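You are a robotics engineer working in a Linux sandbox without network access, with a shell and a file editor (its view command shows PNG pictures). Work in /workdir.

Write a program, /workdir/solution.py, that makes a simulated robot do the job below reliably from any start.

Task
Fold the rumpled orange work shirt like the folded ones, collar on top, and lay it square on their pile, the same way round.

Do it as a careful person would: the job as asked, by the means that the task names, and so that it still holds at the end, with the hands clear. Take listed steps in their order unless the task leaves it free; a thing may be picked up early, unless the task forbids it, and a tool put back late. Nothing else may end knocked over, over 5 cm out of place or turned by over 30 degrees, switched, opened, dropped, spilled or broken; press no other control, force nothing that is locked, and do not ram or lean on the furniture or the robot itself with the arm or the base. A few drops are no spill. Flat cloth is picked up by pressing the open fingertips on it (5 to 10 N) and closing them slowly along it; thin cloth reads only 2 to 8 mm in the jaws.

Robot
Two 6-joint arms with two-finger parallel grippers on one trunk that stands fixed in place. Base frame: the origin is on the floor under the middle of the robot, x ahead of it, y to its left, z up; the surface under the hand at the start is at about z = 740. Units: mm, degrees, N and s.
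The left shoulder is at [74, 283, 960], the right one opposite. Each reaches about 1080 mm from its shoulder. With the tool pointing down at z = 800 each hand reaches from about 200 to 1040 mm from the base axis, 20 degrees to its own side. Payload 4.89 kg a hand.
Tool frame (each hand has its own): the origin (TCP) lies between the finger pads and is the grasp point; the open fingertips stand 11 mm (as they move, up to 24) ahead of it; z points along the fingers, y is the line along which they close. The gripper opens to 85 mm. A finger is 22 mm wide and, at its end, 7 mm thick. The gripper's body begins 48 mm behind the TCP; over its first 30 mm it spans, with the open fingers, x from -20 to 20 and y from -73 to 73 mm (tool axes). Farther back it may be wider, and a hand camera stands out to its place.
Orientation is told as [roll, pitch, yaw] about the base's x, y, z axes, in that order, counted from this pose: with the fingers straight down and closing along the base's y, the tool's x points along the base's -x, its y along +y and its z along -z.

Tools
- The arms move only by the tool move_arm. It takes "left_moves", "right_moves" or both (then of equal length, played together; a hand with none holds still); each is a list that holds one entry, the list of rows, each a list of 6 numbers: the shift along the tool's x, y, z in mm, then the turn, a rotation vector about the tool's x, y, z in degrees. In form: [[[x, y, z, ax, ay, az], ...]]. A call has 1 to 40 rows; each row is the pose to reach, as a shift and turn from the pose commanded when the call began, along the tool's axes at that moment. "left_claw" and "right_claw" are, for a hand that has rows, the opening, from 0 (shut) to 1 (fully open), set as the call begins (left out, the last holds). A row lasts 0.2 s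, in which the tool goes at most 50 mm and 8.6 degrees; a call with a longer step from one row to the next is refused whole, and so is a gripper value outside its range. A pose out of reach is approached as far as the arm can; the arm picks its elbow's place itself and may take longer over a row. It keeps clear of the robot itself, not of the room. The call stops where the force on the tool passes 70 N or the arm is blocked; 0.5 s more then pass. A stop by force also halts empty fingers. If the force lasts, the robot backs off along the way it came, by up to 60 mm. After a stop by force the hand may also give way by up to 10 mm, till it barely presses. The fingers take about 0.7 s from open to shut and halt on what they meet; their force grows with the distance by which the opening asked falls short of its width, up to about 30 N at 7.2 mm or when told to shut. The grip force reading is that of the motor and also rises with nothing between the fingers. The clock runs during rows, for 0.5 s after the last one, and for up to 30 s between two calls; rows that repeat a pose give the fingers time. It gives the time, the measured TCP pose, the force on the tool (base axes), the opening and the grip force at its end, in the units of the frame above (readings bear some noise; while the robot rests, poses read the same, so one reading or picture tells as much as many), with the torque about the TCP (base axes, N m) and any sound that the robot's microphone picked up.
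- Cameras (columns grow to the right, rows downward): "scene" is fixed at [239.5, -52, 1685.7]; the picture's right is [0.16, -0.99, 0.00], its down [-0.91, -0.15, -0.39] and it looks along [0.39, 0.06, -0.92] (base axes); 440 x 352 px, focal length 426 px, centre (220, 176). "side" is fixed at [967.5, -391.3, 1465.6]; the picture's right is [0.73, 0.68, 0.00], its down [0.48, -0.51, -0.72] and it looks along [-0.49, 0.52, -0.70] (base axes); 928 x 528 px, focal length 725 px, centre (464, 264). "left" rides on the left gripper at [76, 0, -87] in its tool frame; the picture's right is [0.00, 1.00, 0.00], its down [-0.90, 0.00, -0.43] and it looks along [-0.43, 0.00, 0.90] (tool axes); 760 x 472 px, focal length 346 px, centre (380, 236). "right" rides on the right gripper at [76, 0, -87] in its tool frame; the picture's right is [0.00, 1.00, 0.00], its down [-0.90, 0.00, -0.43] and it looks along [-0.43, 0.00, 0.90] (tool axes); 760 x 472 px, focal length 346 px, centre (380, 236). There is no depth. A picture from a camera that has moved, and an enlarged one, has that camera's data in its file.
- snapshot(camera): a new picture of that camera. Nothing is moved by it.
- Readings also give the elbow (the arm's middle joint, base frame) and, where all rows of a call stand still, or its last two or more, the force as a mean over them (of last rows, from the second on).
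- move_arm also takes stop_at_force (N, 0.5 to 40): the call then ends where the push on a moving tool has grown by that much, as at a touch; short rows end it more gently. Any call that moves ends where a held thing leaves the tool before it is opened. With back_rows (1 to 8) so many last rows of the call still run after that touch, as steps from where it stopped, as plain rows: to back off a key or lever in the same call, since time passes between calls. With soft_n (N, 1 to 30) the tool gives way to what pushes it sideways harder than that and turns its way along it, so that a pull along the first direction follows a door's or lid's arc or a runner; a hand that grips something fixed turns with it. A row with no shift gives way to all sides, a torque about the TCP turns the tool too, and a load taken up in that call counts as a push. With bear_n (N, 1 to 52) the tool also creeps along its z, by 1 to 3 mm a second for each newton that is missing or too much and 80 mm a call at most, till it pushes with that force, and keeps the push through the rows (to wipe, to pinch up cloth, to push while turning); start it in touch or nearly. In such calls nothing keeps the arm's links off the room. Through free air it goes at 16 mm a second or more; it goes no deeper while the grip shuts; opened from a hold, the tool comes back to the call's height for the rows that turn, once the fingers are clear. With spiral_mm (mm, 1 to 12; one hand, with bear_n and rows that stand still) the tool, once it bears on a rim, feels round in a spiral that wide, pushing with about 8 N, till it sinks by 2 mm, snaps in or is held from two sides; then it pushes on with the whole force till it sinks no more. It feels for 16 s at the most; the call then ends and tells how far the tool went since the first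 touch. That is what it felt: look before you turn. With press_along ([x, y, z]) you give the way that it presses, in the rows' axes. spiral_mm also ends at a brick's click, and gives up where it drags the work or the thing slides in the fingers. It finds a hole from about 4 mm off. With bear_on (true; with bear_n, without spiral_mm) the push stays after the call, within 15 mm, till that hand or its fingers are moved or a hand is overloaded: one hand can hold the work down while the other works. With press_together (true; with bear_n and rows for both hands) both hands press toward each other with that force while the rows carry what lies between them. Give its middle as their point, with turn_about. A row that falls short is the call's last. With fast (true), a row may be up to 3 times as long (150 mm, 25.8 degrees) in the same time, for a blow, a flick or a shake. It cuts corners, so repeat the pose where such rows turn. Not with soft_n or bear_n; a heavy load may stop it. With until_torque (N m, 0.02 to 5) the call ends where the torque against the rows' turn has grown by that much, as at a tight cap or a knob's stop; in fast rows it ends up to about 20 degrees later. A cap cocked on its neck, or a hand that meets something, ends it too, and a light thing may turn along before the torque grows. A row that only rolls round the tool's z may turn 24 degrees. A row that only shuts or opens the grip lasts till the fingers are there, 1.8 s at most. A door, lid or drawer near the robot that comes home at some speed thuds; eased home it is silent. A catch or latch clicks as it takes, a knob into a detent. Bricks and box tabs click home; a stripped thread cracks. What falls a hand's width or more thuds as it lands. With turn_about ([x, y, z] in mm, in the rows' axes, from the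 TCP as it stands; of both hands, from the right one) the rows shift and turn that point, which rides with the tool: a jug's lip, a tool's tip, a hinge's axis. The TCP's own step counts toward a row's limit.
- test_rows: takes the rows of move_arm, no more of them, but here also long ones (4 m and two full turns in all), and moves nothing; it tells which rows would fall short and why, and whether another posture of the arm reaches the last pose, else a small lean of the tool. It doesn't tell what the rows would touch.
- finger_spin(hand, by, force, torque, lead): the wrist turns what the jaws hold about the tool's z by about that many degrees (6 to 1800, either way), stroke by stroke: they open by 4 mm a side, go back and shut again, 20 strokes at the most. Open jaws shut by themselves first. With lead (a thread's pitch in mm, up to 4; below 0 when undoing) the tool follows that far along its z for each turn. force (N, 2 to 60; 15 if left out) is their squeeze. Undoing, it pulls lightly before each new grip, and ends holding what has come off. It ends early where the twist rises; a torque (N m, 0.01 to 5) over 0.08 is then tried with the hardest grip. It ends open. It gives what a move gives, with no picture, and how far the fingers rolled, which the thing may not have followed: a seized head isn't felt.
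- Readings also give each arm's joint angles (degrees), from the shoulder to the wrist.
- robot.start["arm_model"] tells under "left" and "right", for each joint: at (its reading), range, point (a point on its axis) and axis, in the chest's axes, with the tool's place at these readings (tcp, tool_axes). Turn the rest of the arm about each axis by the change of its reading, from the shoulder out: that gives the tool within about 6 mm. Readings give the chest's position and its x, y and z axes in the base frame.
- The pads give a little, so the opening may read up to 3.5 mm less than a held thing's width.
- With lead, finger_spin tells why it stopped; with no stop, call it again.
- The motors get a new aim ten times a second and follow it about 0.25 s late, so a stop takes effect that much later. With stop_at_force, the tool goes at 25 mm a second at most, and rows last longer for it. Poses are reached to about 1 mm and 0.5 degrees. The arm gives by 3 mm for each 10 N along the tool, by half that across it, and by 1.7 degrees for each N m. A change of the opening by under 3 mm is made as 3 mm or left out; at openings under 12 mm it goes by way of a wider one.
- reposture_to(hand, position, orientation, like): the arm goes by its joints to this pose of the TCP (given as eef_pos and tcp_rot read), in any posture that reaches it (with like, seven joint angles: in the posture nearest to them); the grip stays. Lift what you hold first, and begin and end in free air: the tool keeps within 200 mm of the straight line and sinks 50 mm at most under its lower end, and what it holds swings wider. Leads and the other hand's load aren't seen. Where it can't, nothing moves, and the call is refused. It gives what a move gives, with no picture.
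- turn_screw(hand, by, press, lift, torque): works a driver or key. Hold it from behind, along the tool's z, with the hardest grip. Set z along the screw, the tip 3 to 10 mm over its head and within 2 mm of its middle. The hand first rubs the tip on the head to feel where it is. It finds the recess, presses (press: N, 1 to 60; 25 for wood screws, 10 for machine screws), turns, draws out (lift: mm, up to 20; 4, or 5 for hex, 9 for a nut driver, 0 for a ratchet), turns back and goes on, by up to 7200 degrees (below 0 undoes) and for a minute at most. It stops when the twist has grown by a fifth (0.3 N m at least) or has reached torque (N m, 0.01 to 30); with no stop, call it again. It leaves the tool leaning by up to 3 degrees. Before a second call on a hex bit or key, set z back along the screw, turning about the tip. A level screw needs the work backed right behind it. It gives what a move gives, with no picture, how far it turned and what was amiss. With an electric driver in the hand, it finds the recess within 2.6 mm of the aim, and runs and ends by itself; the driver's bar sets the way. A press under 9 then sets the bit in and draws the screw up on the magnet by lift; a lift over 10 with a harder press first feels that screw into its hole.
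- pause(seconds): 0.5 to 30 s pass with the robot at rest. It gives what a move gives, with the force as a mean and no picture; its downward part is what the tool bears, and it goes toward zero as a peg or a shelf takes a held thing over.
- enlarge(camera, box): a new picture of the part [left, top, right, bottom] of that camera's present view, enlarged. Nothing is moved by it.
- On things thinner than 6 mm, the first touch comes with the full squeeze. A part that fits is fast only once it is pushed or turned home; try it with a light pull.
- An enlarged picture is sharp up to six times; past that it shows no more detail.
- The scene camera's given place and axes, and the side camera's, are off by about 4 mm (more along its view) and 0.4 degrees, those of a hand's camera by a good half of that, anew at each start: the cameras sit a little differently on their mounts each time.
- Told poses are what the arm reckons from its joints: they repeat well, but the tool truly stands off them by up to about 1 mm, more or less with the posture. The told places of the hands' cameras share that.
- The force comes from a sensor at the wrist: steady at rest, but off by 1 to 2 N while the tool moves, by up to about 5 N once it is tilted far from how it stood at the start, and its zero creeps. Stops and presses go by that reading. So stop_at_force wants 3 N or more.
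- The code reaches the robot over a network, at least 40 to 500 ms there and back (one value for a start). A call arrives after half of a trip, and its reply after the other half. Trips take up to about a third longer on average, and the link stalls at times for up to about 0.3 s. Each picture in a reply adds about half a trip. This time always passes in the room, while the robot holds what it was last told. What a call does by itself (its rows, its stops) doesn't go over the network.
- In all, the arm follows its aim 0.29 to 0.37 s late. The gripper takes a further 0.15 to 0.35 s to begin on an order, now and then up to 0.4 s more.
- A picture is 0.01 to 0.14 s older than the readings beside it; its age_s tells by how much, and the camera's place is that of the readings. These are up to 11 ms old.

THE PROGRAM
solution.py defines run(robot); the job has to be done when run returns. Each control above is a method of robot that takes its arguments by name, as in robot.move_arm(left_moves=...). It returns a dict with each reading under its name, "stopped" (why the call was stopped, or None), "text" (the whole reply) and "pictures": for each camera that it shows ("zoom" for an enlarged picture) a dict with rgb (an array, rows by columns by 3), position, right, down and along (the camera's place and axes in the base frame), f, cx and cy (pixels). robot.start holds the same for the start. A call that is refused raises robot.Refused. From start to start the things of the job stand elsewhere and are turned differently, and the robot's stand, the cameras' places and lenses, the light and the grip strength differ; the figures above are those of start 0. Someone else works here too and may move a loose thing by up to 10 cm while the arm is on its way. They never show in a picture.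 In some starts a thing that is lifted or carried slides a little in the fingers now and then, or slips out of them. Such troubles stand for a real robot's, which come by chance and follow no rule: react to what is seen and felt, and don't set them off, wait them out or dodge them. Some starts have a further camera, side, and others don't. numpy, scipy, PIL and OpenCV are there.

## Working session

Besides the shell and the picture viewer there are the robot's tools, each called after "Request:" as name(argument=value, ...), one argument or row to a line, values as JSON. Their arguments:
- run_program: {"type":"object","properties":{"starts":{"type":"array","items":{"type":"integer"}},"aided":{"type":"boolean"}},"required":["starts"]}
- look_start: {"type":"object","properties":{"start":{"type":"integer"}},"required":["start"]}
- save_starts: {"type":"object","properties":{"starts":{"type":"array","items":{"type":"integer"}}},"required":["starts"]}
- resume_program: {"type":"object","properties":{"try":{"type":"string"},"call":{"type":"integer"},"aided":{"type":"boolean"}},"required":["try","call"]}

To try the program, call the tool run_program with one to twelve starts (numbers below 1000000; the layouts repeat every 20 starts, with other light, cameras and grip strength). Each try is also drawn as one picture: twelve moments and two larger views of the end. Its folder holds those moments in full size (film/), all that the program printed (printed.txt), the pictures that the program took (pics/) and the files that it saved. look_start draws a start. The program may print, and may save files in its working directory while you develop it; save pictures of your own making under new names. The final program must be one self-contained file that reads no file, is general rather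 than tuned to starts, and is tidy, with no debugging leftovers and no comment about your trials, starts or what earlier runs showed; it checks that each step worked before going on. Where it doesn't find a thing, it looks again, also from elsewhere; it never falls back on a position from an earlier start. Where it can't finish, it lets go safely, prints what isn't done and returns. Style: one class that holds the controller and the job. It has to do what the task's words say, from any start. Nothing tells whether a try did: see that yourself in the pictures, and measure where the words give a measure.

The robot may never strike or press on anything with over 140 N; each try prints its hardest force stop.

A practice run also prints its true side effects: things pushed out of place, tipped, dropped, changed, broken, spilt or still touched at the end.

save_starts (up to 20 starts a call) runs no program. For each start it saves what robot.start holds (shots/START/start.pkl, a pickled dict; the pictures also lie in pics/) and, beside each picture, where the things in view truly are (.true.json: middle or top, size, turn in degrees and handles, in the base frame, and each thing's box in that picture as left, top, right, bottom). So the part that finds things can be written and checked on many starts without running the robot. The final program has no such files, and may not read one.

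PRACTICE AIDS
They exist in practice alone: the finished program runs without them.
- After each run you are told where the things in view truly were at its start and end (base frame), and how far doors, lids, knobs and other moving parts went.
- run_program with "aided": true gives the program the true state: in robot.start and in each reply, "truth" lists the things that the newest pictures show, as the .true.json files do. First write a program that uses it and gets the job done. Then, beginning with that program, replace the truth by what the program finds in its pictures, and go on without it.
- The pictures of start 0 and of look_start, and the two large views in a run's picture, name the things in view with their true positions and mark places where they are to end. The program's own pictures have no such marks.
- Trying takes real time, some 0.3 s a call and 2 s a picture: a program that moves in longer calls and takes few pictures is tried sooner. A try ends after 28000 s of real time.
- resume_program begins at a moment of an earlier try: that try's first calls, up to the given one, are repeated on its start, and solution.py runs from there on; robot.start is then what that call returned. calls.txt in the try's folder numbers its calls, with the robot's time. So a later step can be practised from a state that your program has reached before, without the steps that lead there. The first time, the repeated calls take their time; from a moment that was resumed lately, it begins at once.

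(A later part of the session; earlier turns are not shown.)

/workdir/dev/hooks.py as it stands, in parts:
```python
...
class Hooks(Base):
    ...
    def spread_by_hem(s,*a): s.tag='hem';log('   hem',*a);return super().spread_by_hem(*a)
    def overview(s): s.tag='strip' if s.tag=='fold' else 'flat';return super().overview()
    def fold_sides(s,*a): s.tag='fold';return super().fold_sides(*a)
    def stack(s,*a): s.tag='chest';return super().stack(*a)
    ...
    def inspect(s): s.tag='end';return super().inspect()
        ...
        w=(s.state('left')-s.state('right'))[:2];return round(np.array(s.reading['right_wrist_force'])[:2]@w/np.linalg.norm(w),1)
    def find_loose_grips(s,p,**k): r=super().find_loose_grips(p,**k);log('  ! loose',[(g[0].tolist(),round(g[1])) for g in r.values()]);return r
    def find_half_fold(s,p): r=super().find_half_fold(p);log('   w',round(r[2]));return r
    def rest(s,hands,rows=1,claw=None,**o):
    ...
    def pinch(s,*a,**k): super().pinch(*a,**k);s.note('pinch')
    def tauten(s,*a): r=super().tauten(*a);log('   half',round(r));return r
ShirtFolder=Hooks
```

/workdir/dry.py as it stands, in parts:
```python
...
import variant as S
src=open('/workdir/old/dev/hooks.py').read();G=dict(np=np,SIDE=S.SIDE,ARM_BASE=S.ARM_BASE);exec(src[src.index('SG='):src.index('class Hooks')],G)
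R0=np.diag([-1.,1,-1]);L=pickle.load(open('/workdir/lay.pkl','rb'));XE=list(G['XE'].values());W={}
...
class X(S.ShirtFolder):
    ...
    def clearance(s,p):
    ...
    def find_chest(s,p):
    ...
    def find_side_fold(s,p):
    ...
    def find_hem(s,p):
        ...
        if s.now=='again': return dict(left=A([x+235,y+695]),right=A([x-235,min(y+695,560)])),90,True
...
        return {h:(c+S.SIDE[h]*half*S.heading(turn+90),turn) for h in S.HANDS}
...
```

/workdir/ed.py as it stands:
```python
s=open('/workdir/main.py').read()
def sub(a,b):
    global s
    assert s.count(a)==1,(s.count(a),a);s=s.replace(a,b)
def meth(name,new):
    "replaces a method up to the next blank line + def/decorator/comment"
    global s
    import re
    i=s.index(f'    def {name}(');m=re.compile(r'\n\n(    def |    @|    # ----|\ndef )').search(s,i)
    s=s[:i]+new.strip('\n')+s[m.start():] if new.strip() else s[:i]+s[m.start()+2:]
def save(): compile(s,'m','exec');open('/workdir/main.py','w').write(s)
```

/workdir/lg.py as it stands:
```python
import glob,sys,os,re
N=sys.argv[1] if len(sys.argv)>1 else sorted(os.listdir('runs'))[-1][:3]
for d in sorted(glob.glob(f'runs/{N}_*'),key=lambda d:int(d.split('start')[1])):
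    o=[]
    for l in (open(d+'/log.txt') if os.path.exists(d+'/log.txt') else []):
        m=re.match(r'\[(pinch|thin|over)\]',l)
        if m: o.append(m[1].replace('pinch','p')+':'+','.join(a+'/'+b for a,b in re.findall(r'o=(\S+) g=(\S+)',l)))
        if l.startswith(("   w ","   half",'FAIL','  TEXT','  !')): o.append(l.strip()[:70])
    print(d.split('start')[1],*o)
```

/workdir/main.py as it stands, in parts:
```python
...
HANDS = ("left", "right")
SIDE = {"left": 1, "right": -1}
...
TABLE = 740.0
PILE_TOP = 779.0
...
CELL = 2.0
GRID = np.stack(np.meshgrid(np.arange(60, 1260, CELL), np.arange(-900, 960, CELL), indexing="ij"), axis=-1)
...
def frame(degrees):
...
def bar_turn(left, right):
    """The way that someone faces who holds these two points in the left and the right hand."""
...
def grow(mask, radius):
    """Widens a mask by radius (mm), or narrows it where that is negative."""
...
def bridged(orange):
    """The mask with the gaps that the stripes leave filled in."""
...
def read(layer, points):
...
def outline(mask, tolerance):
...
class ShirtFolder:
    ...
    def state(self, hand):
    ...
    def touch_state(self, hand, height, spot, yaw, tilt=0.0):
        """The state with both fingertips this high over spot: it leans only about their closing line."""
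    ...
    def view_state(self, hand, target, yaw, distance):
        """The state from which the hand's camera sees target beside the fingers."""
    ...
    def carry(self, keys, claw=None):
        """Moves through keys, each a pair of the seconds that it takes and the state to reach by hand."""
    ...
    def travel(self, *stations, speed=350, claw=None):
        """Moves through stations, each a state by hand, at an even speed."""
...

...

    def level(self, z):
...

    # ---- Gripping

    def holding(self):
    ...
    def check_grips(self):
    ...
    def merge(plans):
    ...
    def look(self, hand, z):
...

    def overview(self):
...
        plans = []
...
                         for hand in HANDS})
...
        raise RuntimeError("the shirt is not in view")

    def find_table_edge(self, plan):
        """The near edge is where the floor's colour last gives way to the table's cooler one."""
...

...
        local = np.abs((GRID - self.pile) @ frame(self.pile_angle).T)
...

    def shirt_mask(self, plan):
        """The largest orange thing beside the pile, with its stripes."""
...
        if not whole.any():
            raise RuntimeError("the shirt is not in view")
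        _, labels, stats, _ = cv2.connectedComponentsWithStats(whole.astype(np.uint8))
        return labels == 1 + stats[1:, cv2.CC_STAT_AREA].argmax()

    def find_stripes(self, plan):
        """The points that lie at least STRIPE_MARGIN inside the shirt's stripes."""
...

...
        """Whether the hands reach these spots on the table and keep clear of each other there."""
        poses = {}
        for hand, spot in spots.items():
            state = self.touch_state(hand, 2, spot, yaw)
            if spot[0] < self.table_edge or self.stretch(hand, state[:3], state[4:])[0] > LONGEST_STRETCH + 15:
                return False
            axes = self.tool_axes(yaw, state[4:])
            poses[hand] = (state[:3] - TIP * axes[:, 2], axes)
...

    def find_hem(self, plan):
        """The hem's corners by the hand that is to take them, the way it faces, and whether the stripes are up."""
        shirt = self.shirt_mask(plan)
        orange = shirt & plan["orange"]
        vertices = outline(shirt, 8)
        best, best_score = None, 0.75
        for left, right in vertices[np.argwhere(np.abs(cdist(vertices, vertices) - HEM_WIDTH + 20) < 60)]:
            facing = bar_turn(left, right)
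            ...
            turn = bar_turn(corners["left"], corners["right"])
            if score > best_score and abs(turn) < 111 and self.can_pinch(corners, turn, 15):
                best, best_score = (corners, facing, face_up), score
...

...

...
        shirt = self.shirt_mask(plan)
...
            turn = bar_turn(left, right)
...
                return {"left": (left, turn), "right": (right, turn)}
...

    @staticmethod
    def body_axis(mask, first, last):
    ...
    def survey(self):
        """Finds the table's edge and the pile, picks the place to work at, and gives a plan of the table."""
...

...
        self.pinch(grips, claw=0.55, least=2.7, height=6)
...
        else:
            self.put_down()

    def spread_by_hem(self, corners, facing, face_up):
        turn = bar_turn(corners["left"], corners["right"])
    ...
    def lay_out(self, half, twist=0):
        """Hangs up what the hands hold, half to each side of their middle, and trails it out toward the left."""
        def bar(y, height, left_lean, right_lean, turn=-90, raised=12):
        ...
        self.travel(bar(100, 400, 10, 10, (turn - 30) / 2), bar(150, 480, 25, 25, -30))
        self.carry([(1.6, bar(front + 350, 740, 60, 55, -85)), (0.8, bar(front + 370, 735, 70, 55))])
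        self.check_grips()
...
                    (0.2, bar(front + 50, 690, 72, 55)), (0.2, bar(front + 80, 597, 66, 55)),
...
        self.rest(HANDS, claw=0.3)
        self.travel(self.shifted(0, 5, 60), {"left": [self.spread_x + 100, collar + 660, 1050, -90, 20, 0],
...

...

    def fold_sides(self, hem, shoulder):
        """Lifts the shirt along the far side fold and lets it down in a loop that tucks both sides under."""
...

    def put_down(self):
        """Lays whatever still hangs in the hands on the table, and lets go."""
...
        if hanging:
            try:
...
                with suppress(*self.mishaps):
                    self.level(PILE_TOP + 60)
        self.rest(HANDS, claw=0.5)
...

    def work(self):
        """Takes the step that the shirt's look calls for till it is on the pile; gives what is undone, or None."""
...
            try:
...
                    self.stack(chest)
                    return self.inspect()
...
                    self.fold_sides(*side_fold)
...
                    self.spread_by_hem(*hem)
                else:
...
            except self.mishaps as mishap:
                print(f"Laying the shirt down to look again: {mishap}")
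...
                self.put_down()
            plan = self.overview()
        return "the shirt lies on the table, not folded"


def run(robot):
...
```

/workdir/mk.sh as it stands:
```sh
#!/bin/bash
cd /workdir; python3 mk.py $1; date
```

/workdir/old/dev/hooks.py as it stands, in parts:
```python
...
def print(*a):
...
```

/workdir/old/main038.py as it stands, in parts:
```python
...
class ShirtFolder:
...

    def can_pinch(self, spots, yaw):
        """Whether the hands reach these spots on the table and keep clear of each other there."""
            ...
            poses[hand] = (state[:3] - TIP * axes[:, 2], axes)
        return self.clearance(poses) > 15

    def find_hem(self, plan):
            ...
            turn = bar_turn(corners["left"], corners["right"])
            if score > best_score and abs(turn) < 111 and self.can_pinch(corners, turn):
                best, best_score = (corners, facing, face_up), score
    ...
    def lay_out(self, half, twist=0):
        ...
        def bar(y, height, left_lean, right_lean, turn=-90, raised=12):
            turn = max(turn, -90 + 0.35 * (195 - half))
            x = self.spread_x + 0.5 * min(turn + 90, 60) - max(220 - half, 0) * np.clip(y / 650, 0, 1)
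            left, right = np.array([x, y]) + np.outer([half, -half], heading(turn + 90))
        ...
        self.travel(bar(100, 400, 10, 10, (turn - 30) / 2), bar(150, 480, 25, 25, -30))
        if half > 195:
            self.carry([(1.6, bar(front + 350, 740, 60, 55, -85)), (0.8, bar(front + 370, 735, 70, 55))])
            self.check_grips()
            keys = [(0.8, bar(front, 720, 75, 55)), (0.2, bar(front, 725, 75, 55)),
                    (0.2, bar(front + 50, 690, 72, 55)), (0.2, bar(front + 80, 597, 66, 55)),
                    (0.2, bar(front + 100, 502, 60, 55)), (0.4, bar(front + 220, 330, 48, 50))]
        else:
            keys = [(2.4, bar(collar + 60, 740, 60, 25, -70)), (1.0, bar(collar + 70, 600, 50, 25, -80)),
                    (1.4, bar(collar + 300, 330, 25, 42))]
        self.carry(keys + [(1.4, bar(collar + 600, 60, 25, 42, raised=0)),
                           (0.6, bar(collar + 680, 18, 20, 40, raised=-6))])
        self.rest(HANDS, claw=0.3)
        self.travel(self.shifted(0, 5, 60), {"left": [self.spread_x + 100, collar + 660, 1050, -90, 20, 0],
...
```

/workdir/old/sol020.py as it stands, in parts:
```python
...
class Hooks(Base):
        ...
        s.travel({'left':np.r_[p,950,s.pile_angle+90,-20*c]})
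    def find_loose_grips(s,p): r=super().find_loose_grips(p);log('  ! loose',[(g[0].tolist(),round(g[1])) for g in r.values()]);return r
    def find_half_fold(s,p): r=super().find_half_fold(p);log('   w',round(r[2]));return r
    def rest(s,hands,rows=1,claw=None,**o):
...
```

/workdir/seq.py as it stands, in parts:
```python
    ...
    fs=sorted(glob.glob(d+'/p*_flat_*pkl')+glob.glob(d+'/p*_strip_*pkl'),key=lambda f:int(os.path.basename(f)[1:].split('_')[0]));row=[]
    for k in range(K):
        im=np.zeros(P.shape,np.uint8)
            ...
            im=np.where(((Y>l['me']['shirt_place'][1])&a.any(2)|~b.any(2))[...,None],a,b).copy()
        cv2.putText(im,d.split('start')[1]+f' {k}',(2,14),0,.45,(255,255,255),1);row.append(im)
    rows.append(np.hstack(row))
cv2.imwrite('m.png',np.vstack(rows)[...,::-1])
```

View /workdir/m.png

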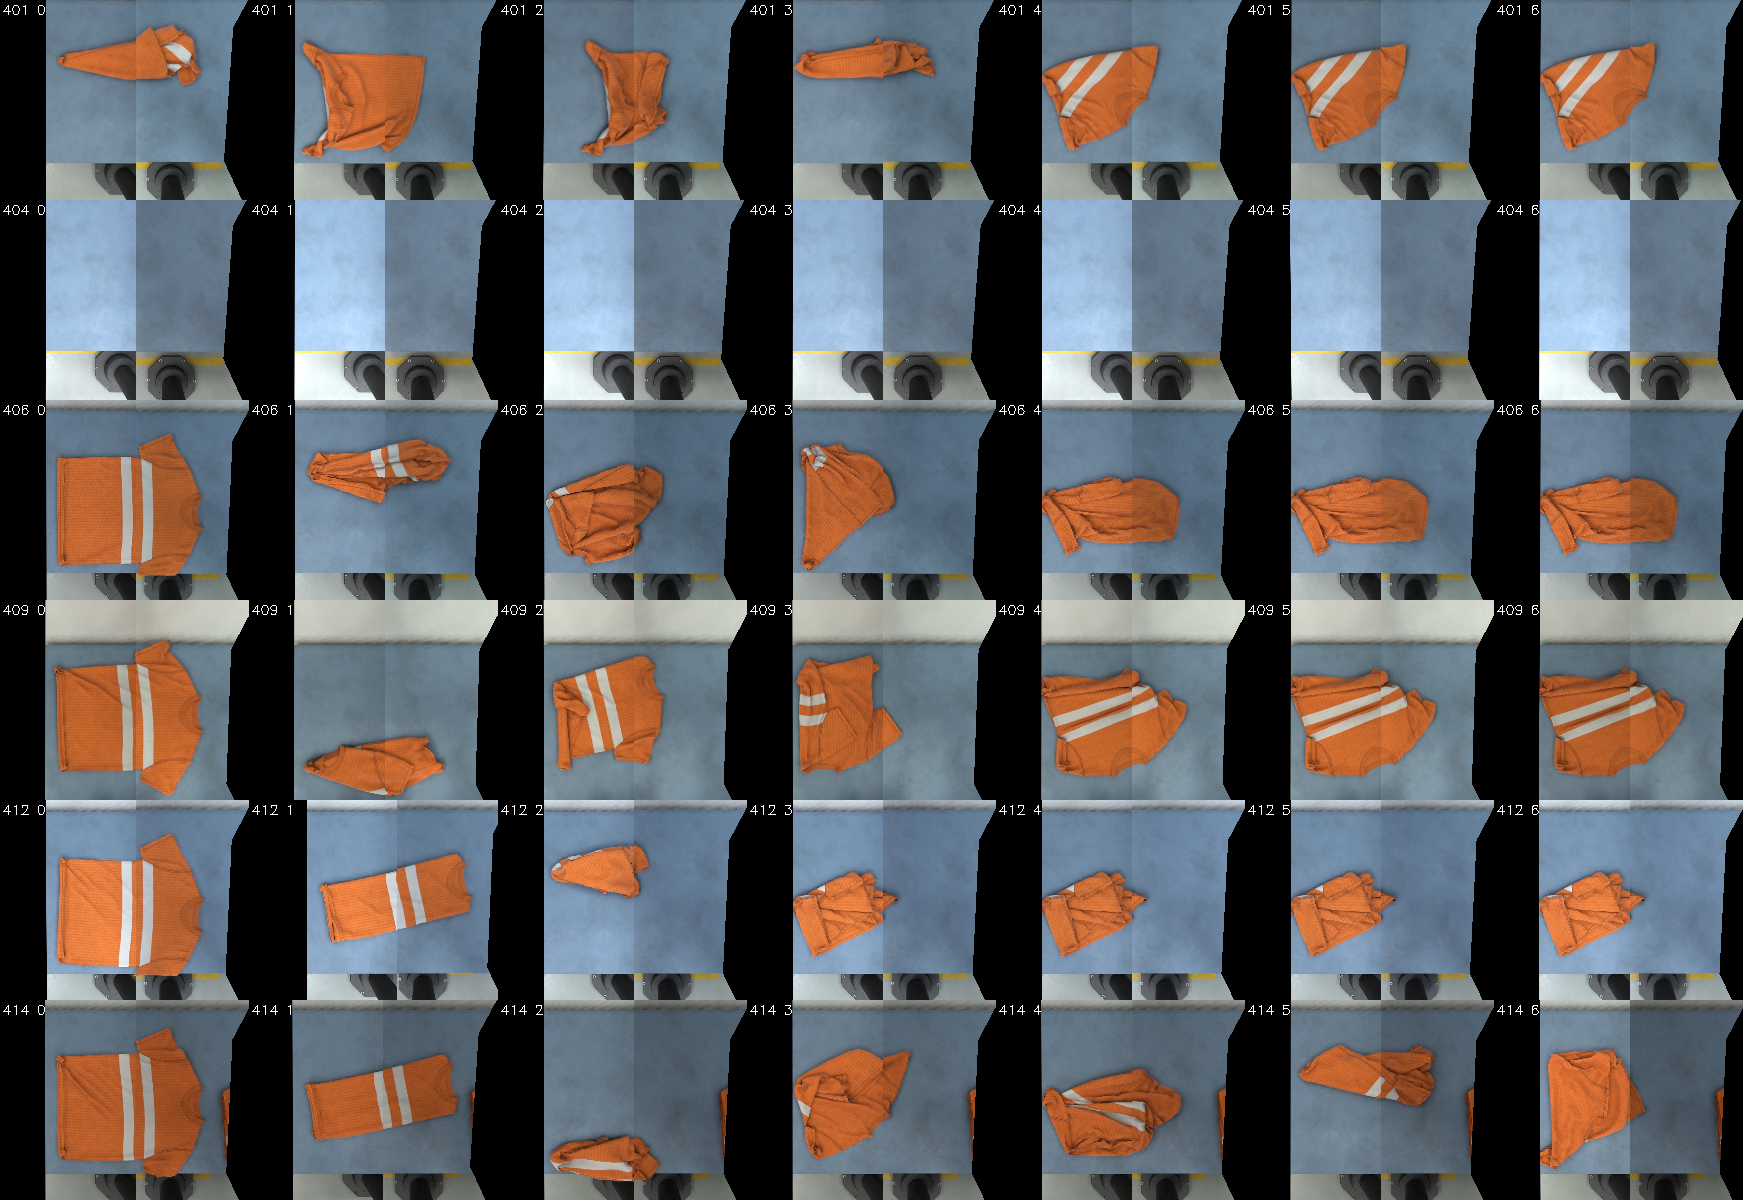

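```bash
cd /workdir && cp main.py old/main038.py && python3 - <<'E'
from ed import *
sub("def can_pinch(self, spots, yaw):","def can_pinch(self, spots, yaw, margin):")
sub("return self.clearance(poses) > 15","return self.clearance(poses) > margin")
sub("self.can_pinch(corners, turn)","self.can_pinch(corners, turn, 15)")
meth('find_loose_grips','''
    def find_loose_grips(self, plan, both_hands):
        """On a shirt whose hem doesn't show: grips on the sharpest corners of its trailing end."""
        shirt = self.shirt_mask(plan)
        spots = outline(grow(shirt, -18) & (GRID[..., 0] > self.table_edge + 35), 4)
        bluntness = read(cv2.GaussianBlur((shirt | ~plan["seen"]).astype(np.float32), (0, 0), 40 / CELL), spots)
        cost = bluntness + spots[:, 1] / 5000 + 0.12 * (spots[:, 1] > spots[:, 1].max() - 120)
        pairs = np.argwhere(np.abs(cdist(spots, spots) - 430) < 200) if both_hands else []
        for pair in sorted(pairs, key=lambda pair: cost[pair].sum())[:6]:
            left, right = spots[pair]
            turn = bar_turn(left, right)
            if -95 < turn < 85 and self.can_pinch({"left": left, "right": right}, turn, 50):
                return {"left": (left, turn), "right": (right, turn)}
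        spot = spots[cost.argmin()]
        return {"left" if spot[1] > 200 else "right": (spot, -45)}
''')
meth('spread','''
    def spread_by_corners(self, grips):
        """Lays the shirt out by whatever corners show, which brings the others out."""
        self.travel({**self.parked(), **{hand: self.touch_state(hand, 180, *grip) for hand, grip in grips.items()}})
        self.pinch(grips, claw=0.55, least=2.7, height=6)
        self.level(TABLE + 300)
        half = self.tauten(2.5, 470) if len(grips) == 2 else 0
        if half > 185:
            self.lay_out(min(half, 235))
        else:
            self.put_down()
''')
sub("""            turn = max(turn, -90 + 0.35 * (195 - half))
""","")
sub("""        if half > 195:
            self.carry([(1.6, bar(front + 350, 740, 60, 55, -85)), (0.8, bar(front + 370, 735, 70, 55))])
            self.check_grips()
            keys = [(0.8, bar(front, 720, 75, 55)), (0.2, bar(front, 725, 75, 55)),
                    (0.2, bar(front + 50, 690, 72, 55)), (0.2, bar(front + 80, 597, 66, 55)),
                    (0.2, bar(front + 100, 502, 60, 55)), (0.4, bar(front + 220, 330, 48, 50))]
        else:
            keys = [(2.4, bar(collar + 60, 740, 60, 25, -70)), (1.0, bar(collar + 70, 600, 50, 25, -80)),
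                    (1.4, bar(collar + 300, 330, 25, 42))]
        self.carry(keys + [(1.4, bar(collar + 600, 60, 25, 42, raised=0)),
                           (0.6, bar(collar + 680, 18, 20, 40, raised=-6))])
""","""        self.carry([(1.6, bar(front + 350, 740, 60, 55, -85)), (0.8, bar(front + 370, 735, 70, 55))])
        self.check_grips()
        self.carry([(0.8, bar(front, 720, 75, 55)), (0.2, bar(front, 725, 75, 55)),
                    (0.2, bar(front + 50, 690, 72, 55)), (0.2, bar(front + 80, 597, 66, 55)),
                    (0.2, bar(front + 100, 502, 60, 55)), (0.4, bar(front + 220, 330, 48, 50)),
                    (1.4, bar(collar + 600, 60, 25, 42, raised=0)), (0.6, bar(collar + 680, 18, 20, 40, raised=-6))])
""")
sub('''    def fold_sides(self''','''    def trail(self, hand):
        """Hangs the shirt up by one hand and trails it out along the middle of the table."""
        self.shirt_place = np.array([self.spread_x, self.collar_y + 300])
        self.rest([other for other in HANDS if other != hand], claw=0.5)
        self.level(TABLE + 400)
        self.travel(*({**self.parked(), hand: [self.spread_x, self.collar_y + y, TABLE + height, -45, 0, 0]}
                      for y, height in ((160, 500), (60, 700), (280, 300), (600, 25))), speed=280)

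    def fold_sides(self''')
sub('''    def level(self''','''    def parked(self):
        """Where each hand is out of the other's way."""
        return {"left": [self.spread_x, 780, 1150, -45, 0, 0], "right": [self.spread_x - 100, -450, 1150, -45, 0, 0]}

    def level(self''')
meth('level','''
    def level(self, z):
        self.travel({hand: np.r_[self.state(hand)[:2], z, self.state(hand)[3:]] for hand in HANDS})
''')
meth('put_down','''
    def put_down(self):
        """Lays whatever still hangs in the hands on the table, and lets go."""
        hanging = [hand for hand in self.holding() if self.state(hand)[2] > TABLE + 50]
        if hanging:
            try:
                self.trail(hanging[-1])
            except self.mishaps:
                with suppress(*self.mishaps):
                    self.level(PILE_TOP + 60)
        self.rest(HANDS, claw=0.5)
        self.travel({hand: self.state(hand) + [0, 0, max(950 - self.state(hand)[2], 0), 0, 0, 0] for hand in HANDS})
''')
meth('work','''
    def work(self):
        """Takes the step that the shirt's look calls for till it is on the pile; gives what is undone, or None."""
        plan, failures = self.survey(), 0
        for _ in range(14):
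            try:
                chest, side_fold, hem = self.find_chest(plan), self.find_side_fold(plan), self.find_hem(plan)
                if failures < 2 and chest is not None:
                    self.stack(chest)
                    return self.inspect()
                if failures < 2 and side_fold is not None:
                    self.fold_sides(*side_fold)
                elif failures < 2 and hem is not None:
                    self.spread_by_hem(*hem)
                else:
                    self.spread_by_corners(self.find_loose_grips(plan, both_hands=failures % 2 == 0))
                failures = 0
            except self.mishaps as mishap:
                print(f"Laying the shirt down to look again: {mishap}")
                failures += 1
                self.put_down()
            plan = self.overview()
        return "the shirt lies on the table, not folded"
''')
meth('overview','''
    def overview(self):
        """The plan of the place where the shirt was laid, and of the table beside it if it isn't there."""
        plans = []
        for aside in (0, -300, 150):
            self.travel({hand: self.view_state(hand, self.shirt_place + [0, aside + 185 * SIDE[hand]], -90, 530)
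                         for hand in HANDS})
            plans += [self.look(hand, TABLE + 4) for hand in HANDS]
            if self.beside_pile(self.merge(plans)).sum() * CELL ** 2 > 30000:
                return self.merge(plans)
        raise RuntimeError("the shirt is not in view")
''')
meth('shirt_mask','''
    def beside_pile(self, plan):
        local = np.abs((GRID - self.pile) @ frame(self.pile_angle).T)
        return plan["orange"] & ~((local[..., 0] < 215) & (local[..., 1] < 160))

    def shirt_mask(self, plan):
        """The largest orange thing beside the pile, with its stripes."""
        whole = bridged(self.beside_pile(plan))
        if not whole.any():
            raise RuntimeError("the shirt is not in view")
        _, labels, stats, _ = cv2.connectedComponentsWithStats(whole.astype(np.uint8))
        return labels == 1 + stats[1:, cv2.CC_STAT_AREA].argmax()
''')
save()
s=open('dry.py').read()
s=s.replace("def find_loose_grips(s,p):\n        half,turn,s.half=s.now;c=np.array([s.spread_x,s.collar_y+150])","def beside_pile(s,p): return np.ones(10000)\n    def find_loose_grips(s,p,both_hands):\n        half,turn,s.half=s.now;c=np.array([s.spread_x,s.collar_y+200])\n        if half in S.HANDS: return {half:(c+[turn,200*(half=='left')],-45)}")
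open('dry.py','w').write(s)
s=open('dev/hooks.py').read()
s=s.replace("def find_loose_grips(s,p): r=super().find_loose_grips(p)","def find_loose_grips(s,p,**k): r=super().find_loose_grips(p,**k)")
open('dev/hooks.py','w').write(s)
E
./mk.sh g0 >/dev/null
for sc in "[(119,-30,119),(200,80,190),(300,0,300),(200,-80,235)]" "[('left',150,0),('left',-150,0),('right',150,0),('right',-150,0)]" ; do echo "== $sc"; python3 dry.py "[0,3,5,11,18]" "$sc"; done
for sl in "('spread_by_hem>lay_out',1,.7)" "('spread_by_hem>lay_out',2,.9)" "('spread_by_hem>lay_out',3,.3)" "('fold_sides',1,.9)" "('fold_sides',2,.3)" "('stack',3,.4)" "('stack',3,.99)" "('stack',6,.3)"; do echo "== $sl"; python3 dry.py "[0,3,5,7,11,18]" "['hem']" "$sl" | grep -v "^stack"; done
```

```text
== [(119,-30,119),(200,80,190),(300,0,300),(200,-80,235)]
spread_by_corners>put_down>trail:641 {'D': (-821, 11, 31)}
spread_by_corners>put_down:743 {'D': (-812, 11, 0)}
spread_by_corners>lay_out:626 {'clear': ((27, 'w2', 'fing'), 11, 10)}
spread_by_corners>lay_out:628 {'clear': ((43, 'w2', 'fing'), 11, 0)}
spread_by_corners>lay_out:633 {'clear': ((43, 'upper', 'tool'), 18, 0)}
stack:690 {'clear': ((42, 'w2', 'tool'), 3, 9)}
== [('left',150,0),('left',-150,0),('right',150,0),('right',-150,0)]
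spread_by_corners>put_down>trail:641 {'D': (-821, 11, 24)}
spread_by_corners>put_down:743 {'D': (-812, 11, 0)}
stack:690 {'clear': ((42, 'w2', 'tool'), 3, 9)}
== ('spread_by_hem>lay_out',1,.7)
put_down>trail:641 {'D': (-821, 11, 29)}
put_down:743 {'D': (-812, 11, 0)}
== ('spread_by_hem>lay_out',2,.9)
put_down>trail:641 {'D': (-821, 11, 29)}
put_down:743 {'D': (-812, 11, 0)}
== ('spread_by_hem>lay_out',3,.3)
put_down>trail:641 {'D': (-821, 11, 34)}
put_down:743 {'D': (-812, 11, 0)}
== ('fold_sides',1,.9)
put_down>trail:641 {'D': (-821, 11, 26)}
put_down:743 {'D': (-812, 11, 0)}
== ('fold_sides',2,.3)
put_down>trail:641 {'D': (-821, 11, 26)}
put_down:743 {'D': (-812, 11, 0)}
== ('stack',3,.4)
put_down>trail:641 {'D': (-821, 11, 29)}
put_down:743 {'D': (-812, 11, 0)}
== ('stack',3,.99)
put_down>trail:641 {'D': (-821, 11, 37)}
put_down:743 {'D': (-812, 11, 0)}
== ('stack',6,.3)
put_down>trail:641 {'D': (-821, 11, 38)}
put_down:743 {'D': (-812, 11, 0)}
```

```bash
cd /workdir && python3 - <<'E'
from ed import *
sub("(280, 300), (600, 25))","(260, 300), (550, 25))")
save()
s=open('seq.py').read()
s=s.replace("        cv2.putText(im,d.split","""            F=S.ShirtFolder.__new__(S.ShirtFolder);vars(F).update(l['me']);F.pose=lambda h:None;pl=F.merge([F.plan(p,744) for p in(l,r)])
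            try:
                h=F.find_hem(pl);g={k:v[0] for k,v in F.find_loose_grips(pl,True).items()}
                for q,col in((g,(0,255,0)),(h[0] if h else {},(255,0,255))):
                    for v in q.values(): cv2.circle(im,(int((800-v[1])/4.5),int((1120-v[0])/4.5)),4,col,-1 if col[1] else 1)
            except RuntimeError: pass
        cv2.putText(im,d.split""").replace("    rows.append","    if '404' not in d or N!='038': rows.append").replace("for k in range(K):","for k in range(int((sys.argv+[0])[3]),K):")
open('seq.py','w').write(s)
E
time python3 seq.py 038 7 1
```

```text
real	0m5.889s
user	0m5.874s
sys	0m0.449s
```

View /workdir/m.png

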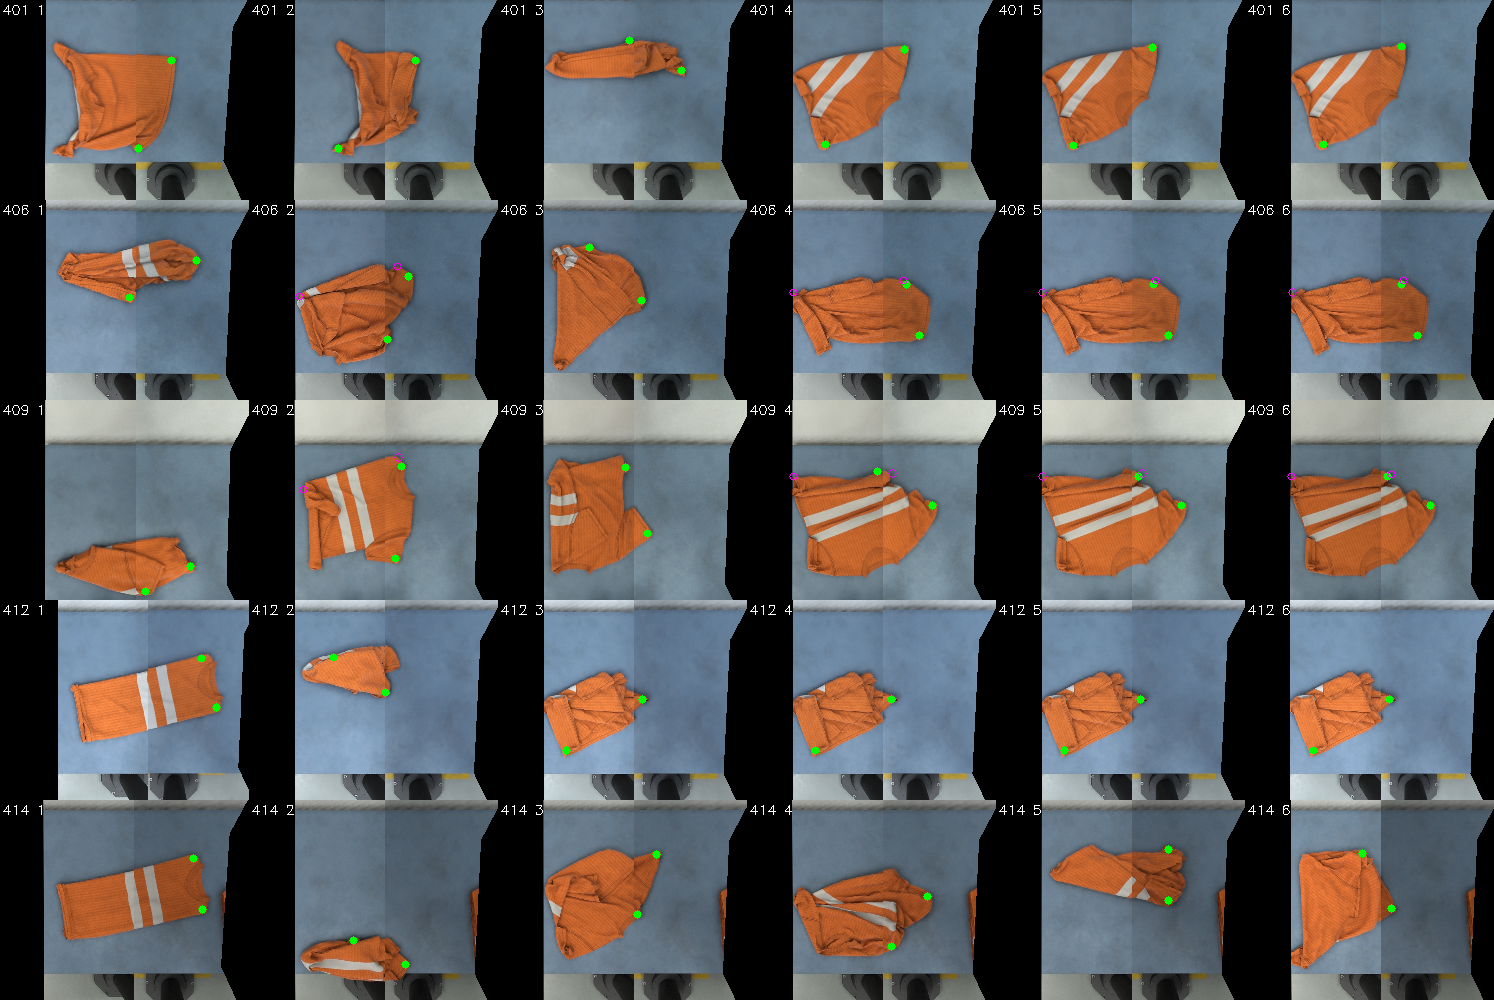

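```bash
cd /workdir && python3 - <<'E'
from ed import *
sub("best, best_score = None, 0.75","best, best_score = None, 0.87")
save()
E
./mk.sh g0; C=1 python3 dry.py "[3,7,11]"
```

```text
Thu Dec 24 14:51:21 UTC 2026
stack:690 {'clear': ((42, 'w2', 'tool'), 3, 9)}
stack:704 {'clear': ((23, 'w2', 'upper'), 7, 2), 'D': (-811, 7, 5)}
```

Request:
run_program(
  starts=[5000,12341,77703,150004,240006,333309,480012,555514,620016,777717,888815,999903],
)

```text
start 5000: the program ran to its end; ended at 140 s after 62 calls; force stops 0; side effects: none; picture: runs/039_start5000/film.png
truly, at the start (base frame, mm): orange work shirt middle [629.0, 27.0, 759.0], its own corners (two of the hem, then the upper outer ends) [[885.0, 308.0, 742.0], [886.0, -183.0, 742.0], [582.0, -128.0, 741.0], [421.0, 181.0, 741.0]], the middle of its top edge [500.0, -132.0, 747.0], 52% lying open; folded work shirt middle [710.0, -471.0, 769.0], turned -97.0 degrees; folded work shirt middle [715.0, -471.0, 749.0], turned -99.0 degrees
truly, at the end (base frame, mm): orange work shirt middle [696.0, -480.0, 798.0], its own corners (two of the hem, then the upper outer ends) [[822.0, -439.0, 790.0], [808.0, -554.0, 793.0], [788.0, -520.0, 796.0], [796.0, -532.0, 804.0]], the middle of its top edge [875.0, -503.0, 781.0], 26% lying open
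The shirt lies folded on the pile.

start 12341: the program ran to its end; ended at 123 s after 59 calls; force stops 0; side effects: none; picture: runs/039_start12341/film.png
truly, at the start (base frame, mm): orange work shirt middle [612.0, 82.0, 759.0], its own corners (two of the hem, then the upper outer ends) [[912.0, 316.0, 742.0], [831.0, -168.0, 742.0], [540.0, -63.0, 741.0], [433.0, 269.0, 741.0]], the middle of its top edge [459.0, -54.0, 747.0], 52% lying open; folded work shirt middle [700.0, -436.0, 769.0], turned -92.0 degrees; folded work shirt middle [705.0, -435.0, 749.0], turned -94.0 degrees
truly, at the end (base frame, mm): orange work shirt middle [688.0, -446.0, 794.0], its own corners (two of the hem, then the upper outer ends) [[817.0, -429.0, 803.0], [810.0, -531.0, 793.0], [782.0, -484.0, 791.0], [795.0, -480.0, 793.0]], the middle of its top edge [866.0, -464.0, 781.0], 28% lying open
The shirt lies folded on the pile.

start 77703: the program ran to its end; ended at 145 s after 68 calls; force stops 0; side effects: none; picture: runs/039_start77703/film.png
truly, at the start (base frame, mm): orange work shirt middle [665.0, 62.0, 759.0], its own corners (two of the hem, then the upper outer ends) [[965.0, 296.0, 742.0], [884.0, -188.0, 742.0], [593.0, -83.0, 741.0], [486.0, 249.0, 741.0]], the middle of its top edge [512.0, -74.0, 747.0], 52% lying open; folded work shirt middle [774.0, -449.0, 769.0], turned -98.0 degrees; folded work shirt middle [778.0, -448.0, 749.0], turned -101.0 degrees
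truly, at the end (base frame, mm): orange work shirt middle [762.0, -440.0, 795.0], its own corners (two of the hem, then the upper outer ends) [[882.0, -372.0, 784.0], [858.0, -537.0, 800.0], [853.0, -454.0, 785.0], [884.0, -454.0, 783.0]], the middle of its top edge [943.0, -479.0, 781.0], 29% lying open
The shirt lies folded on the pile.

start 150004: the program ran to its end; ended at 111 s after 57 calls; force stops 0; side effects: none; picture: runs/039_start150004/film.png
truly, at the start (base frame, mm): orange work shirt middle [682.0, 51.0, 759.0], its own corners (two of the hem, then the upper outer ends) [[970.0, 299.0, 742.0], [912.0, -188.0, 742.0], [617.0, -97.0, 741.0], [494.0, 229.0, 741.0]], the middle of its top edge [535.0, -92.0, 747.0], 52% lying open; folded work shirt middle [737.0, -434.0, 769.0], turned -83.0 degrees; folded work shirt middle [740.0, -422.0, 749.0], turned -85.0 degrees
truly, at the end (base frame, mm): orange work shirt middle [728.0, -436.0, 794.0], its own corners (two of the hem, then the upper outer ends) [[847.0, -328.0, 787.0], [868.0, -494.0, 788.0], [833.0, -462.0, 788.0], [838.0, -421.0, 792.0]], the middle of its top edge [909.0, -420.0, 781.0], 28% lying open
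The shirt lies folded on the pile.

start 240006: the program ran to its end; ended at 118 s after 58 calls; force stops 0; side effects: none; picture: runs/039_start240006/film.png
truly, at the start (base frame, mm): orange work shirt middle [597.0, 43.0, 759.0], its own corners (two of the hem, then the upper outer ends) [[930.0, 227.0, 742.0], [775.0, -238.0, 742.0], [504.0, -89.0, 741.0], [449.0, 255.0, 741.0]], the middle of its top edge [425.0, -68.0, 747.0], 52% lying open; folded work shirt middle [628.0, -426.0, 769.0], turned -88.0 degrees; folded work shirt middle [634.0, -420.0, 749.0], turned -91.0 degrees
truly, at the end (base frame, mm): orange work shirt middle [612.0, -425.0, 794.0], its own corners (two of the hem, then the upper outer ends) [[719.0, -283.0, 793.0], [725.0, -500.0, 796.0], [714.0, -442.0, 792.0], [713.0, -431.0, 800.0]], the middle of its top edge [799.0, -428.0, 783.0], 29% lying open
The shirt lies folded on the pile.

start 333309: the program ran to its end; ended at 106 s after 57 calls; force stops 0; side effects: none; picture: runs/039_start333309/film.png
truly, at the start (base frame, mm): orange work shirt middle [469.0, 8.0, 759.0], its own corners (two of the hem, then the upper outer ends) [[781.0, 225.0, 742.0], [674.0, -253.0, 742.0], [389.0, -133.0, 741.0], [300.0, 204.0, 741.0]], the middle of its top edge [308.0, -119.0, 747.0], 52% lying open; folded work shirt middle [417.0, -514.0, 769.0], turned -92.0 degrees; folded work shirt middle [422.0, -512.0, 749.0], turned -94.0 degrees
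truly, at the end (base frame, mm): orange work shirt middle [403.0, -513.0, 792.0], its own corners (two of the hem, then the upper outer ends) [[536.0, -416.0, 796.0], [532.0, -595.0, 786.0], [503.0, -551.0, 785.0], [510.0, -511.0, 802.0]], the middle of its top edge [585.0, -522.0, 781.0], 29% lying open
The shirt lies folded on the pile.

start 480012: the program ran to its end; ended at 113 s after 58 calls; force stops 0; side effects: none; picture: runs/039_start480012/film.png
truly, at the start (base frame, mm): orange work shirt middle [613.0, 48.0, 759.0], its own corners (two of the hem, then the upper outer ends) [[825.0, 363.0, 742.0], [899.0, -122.0, 742.0], [590.0, -113.0, 741.0], [385.0, 169.0, 741.0]], the middle of its top edge [510.0, -129.0, 747.0], 52% lying open; folded work shirt middle [629.0, -480.0, 769.0], turned -74.0 degrees; folded work shirt middle [629.0, -474.0, 749.0], turned -77.0 degrees
truly, at the end (base frame, mm): orange work shirt middle [612.0, -478.0, 792.0], its own corners (two of the hem, then the upper outer ends) [[731.0, -368.0, 791.0], [757.0, -528.0, 790.0], [714.0, -474.0, 792.0], [714.0, -451.0, 793.0]], the middle of its top edge [786.0, -430.0, 781.0], 29% lying open
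The shirt lies folded on the pile.

start 555514: the program ran to its end; ended at 114 s after 59 calls; force stops 0; side effects: none; picture: runs/039_start555514/film.png
truly, at the start (base frame, mm): orange work shirt middle [545.0, 156.0, 759.0], its own corners (two of the hem, then the upper outer ends) [[838.0, 399.0, 742.0], [771.0, -87.0, 742.0], [478.0, 9.0, 741.0], [360.0, 337.0, 741.0]], the middle of its top edge [396.0, 16.0, 747.0], 52% lying open; folded work shirt middle [575.0, -339.0, 769.0], turned -84.0 degrees; folded work shirt middle [578.0, -329.0, 749.0], turned -86.0 degrees
truly, at the end (base frame, mm): orange work shirt middle [562.0, -335.0, 791.0], its own corners (two of the hem, then the upper outer ends) [[692.0, -251.0, 784.0], [687.0, -448.0, 786.0], [657.0, -352.0, 793.0], [676.0, -337.0, 798.0]], the middle of its top edge [744.0, -320.0, 781.0], 29% lying open
The shirt lies folded on the pile.

start 620016: the program ran to its end; ended at 102 s after 57 calls; force stops 0; side effects: none; picture: runs/039_start620016/film.png
truly, at the start (base frame, mm): orange work shirt middle [603.0, -23.0, 759.0], its own corners (two of the hem, then the upper outer ends) [[883.0, 234.0, 742.0], [841.0, -254.0, 742.0], [543.0, -173.0, 741.0], [409.0, 149.0, 741.0]], the middle of its top edge [461.0, -170.0, 747.0], 52% lying open; folded work shirt middle [645.0, -483.0, 769.0], turned -99.0 degrees; folded work shirt middle [649.0, -480.0, 749.0], turned -102.0 degrees
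truly, at the end (base frame, mm): orange work shirt middle [634.0, -482.0, 794.0], its own corners (two of the hem, then the upper outer ends) [[782.0, -403.0, 782.0], [744.0, -596.0, 795.0], [735.0, -510.0, 784.0], [717.0, -532.0, 794.0]], the middle of its top edge [816.0, -510.0, 781.0], 27% lying open
The shirt lies folded on the pile.

start 777717: the program ran to its end; ended at 122 s after 63 calls; force stops 0; side effects: none; picture: runs/039_start777717/film.png
truly, at the start (base frame, mm): orange work shirt middle [641.0, 93.0, 759.0], its own corners (two of the hem, then the upper outer ends) [[880.0, 388.0, 742.0], [910.0, -101.0, 742.0], [604.0, -65.0, 741.0], [424.0, 234.0, 741.0]], the middle of its top edge [522.0, -74.0, 747.0], 52% lying open
truly, at the end (base frame, mm): orange work shirt middle [714.0, -419.0, 794.0], its own corners (two of the hem, then the upper outer ends) [[825.0, -323.0, 788.0], [844.0, -490.0, 793.0], [817.0, -453.0, 794.0], [828.0, -421.0, 794.0]], the middle of its top edge [894.0, -409.0, 784.0], 28% lying open
The shirt lies folded on the pile.

start 888815: the program ran to its end; ended at 128 s after 59 calls; force stops 0; side effects: none; picture: runs/039_start888815/film.png
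truly, at the start (base frame, mm): orange work shirt middle [562.0, -14.0, 759.0], its own corners (two of the hem, then the upper outer ends) [[880.0, 195.0, 742.0], [760.0, -281.0, 742.0], [479.0, -154.0, 741.0], [398.0, 186.0, 741.0]], the middle of its top edge [398.0, -138.0, 747.0], 52% lying open; folded work shirt middle [622.0, -498.0, 769.0], turned -85.0 degrees; folded work shirt middle [626.0, -490.0, 749.0], turned -88.0 degrees
truly, at the end (base frame, mm): orange work shirt middle [611.0, -496.0, 793.0], its own corners (two of the hem, then the upper outer ends) [[737.0, -394.0, 792.0], [731.0, -581.0, 800.0], [713.0, -518.0, 784.0], [717.0, -508.0, 791.0]], the middle of its top edge [791.0, -479.0, 781.0], 27% lying open
The shirt lies folded on the pile.

start 999903: the program ran to its end; ended at 108 s after 56 calls; force stops 0; side effects: none; picture: runs/039_start999903/film.png
truly, at the start (base frame, mm): orange work shirt middle [665.0, 62.0, 759.0], its own corners (two of the hem, then the upper outer ends) [[965.0, 296.0, 742.0], [884.0, -188.0, 742.0], [593.0, -83.0, 741.0], [486.0, 249.0, 741.0]], the middle of its top edge [512.0, -74.0, 747.0], 52% lying open; folded work shirt middle [774.0, -449.0, 769.0], turned -98.0 degrees; folded work shirt middle [778.0, -448.0, 749.0], turned -101.0 degrees
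truly, at the end (base frame, mm): orange work shirt middle [757.0, -458.0, 796.0], its own corners (two of the hem, then the upper outer ends) [[890.0, -421.0, 782.0], [872.0, -554.0, 789.0], [853.0, -469.0, 791.0], [853.0, -498.0, 793.0]], the middle of its top edge [926.0, -492.0, 781.0], 27% lying open
The shirt lies folded on the pile.
```

```bash
cd /workdir && rm m.png; python3 ms.py; python3 lg.py | sed 's/p:.*half [0-9]* w/w/'; python3 all.py - end 4 400
```

```text
5000 len 668 w  257  255  255  255  261 collar   2 | L  130  128  131  131  131 R  132  137  139  143  149 | max 132 149 far 183
12341 len 656 w  250  256  256  256  258 collar  -4 | L  132  129  134  133  132 R  132  139  143  149  154 | max 135 156 far 179
77703 len 658 w  243  251  256  256  260 collar  -4 | L  137  144  150  155  152 R  130  129  131  134  133 | max 156 134 far 183
150004 len 659 w  248  256  261  256  260 collar   6 | L  131  123  130  132  132 R  131  135  138  142  142 | max 134 143 far 181
240006 len 662 w  263  261  263  257  257 collar   2 | L  130  129  133  137  128 R  132  137  144  147  151 | max 137 151 far 184
333309 len 684 w  257  255  257  261  267 collar  -4 | L  135  138  147  152  149 R  131  138  140  142  141 | max 153 144 far 184
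480012 len 675 w  260  256  259  260  260 collar   8 | L  134  139  143  152  153 R  132  134  137  143  148 | max 153 148 far 177
555514 len 678 w  261  257  261  263  259 collar   4 | L  138  146  146  150  153 R  132  134  136  139  135 | max 154 144 far 183
620016 len 651 w  250  257  264  256  258 collar   4 | L  133  130  131  133  132 R  130  132  135  137  135 | max 135 138 far 191
777717 len 670 w  260  258  258  261  264 collar  -2 | L  113  106  139  141  141 R  130  134  139  145  141 | max 142 146 far 184
888815 len 661 w  251  255  258  253  263 collar   2 | L  136  138  141  139  142 R  127  129  132  134  136 | max 143 136 far 184
999903 len 678 w  258  256  258  258  266 collar   8 | L  129  125  128  129  128 R  142  147  153  156  155 | max 131 158 far 178
5000 w 254 p:5.5/27,7.2/17 over:4.5/44,6.5/14 ! pull 5.5 13.1 lean [ 34. -63.]
12341 w 256 p:5.2/39,7.2/16 over:4.8/39,6.4/13 ! pull 3.5 7.2 lean [ 35. -54.]
77703 w 257 p:6.5/17,7.1/15 over:4.8/24,6.5/13 ! pull 6.2 6.6 lean [ 32. -64.]
150004 w 254 p:7.2/15,7.2/16 over:6.4/13,6.8/15 ! pull 4.7 4.5 lean [ 44. -57.]
240006 w 258 p:7.1/23,8.1/24 over:5.9/20,6.8/21 ! pull 2.2 2.6 lean [ 25. -38.]
333309 w 258 p:6.7/14,6.3/26 over:6.3/13,5.9/24 ! pull 1.9 2.4 lean [ 13. -36.]
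480012 w 259 p:7.0/14,7.4/13 over:6.2/12,6.6/11 ! pull 2.8 3.0 lean [ 27. -45.]
555514 w 261 p:5.9/16,7.0/19 over:5.5/15,6.2/18 ! pull 3.3 3.5 lean [ 13. -19.]
620016 w 260 p:6.5/16,6.8/19 over:5.3/28,6.5/18 ! pull 3.9 6.5 lean [ 32. -64.]
777717 w 261 p:6.8/19,6.5/21 over:6.1/17,6.1/19 ! pull 3.5 4.7 lean [ 36. -47.]
888815 w 257 p:6.5/20,6.8/19 over:6.1/19,6.5/17 ! pull 3.9 5.2 lean [ 31. -52.]
999903 w 257 p:6.2/25,6.2/20 over:5.9/23,5.1/33 ! pull 5.9 8.2 lean [ 33. -64.]
```

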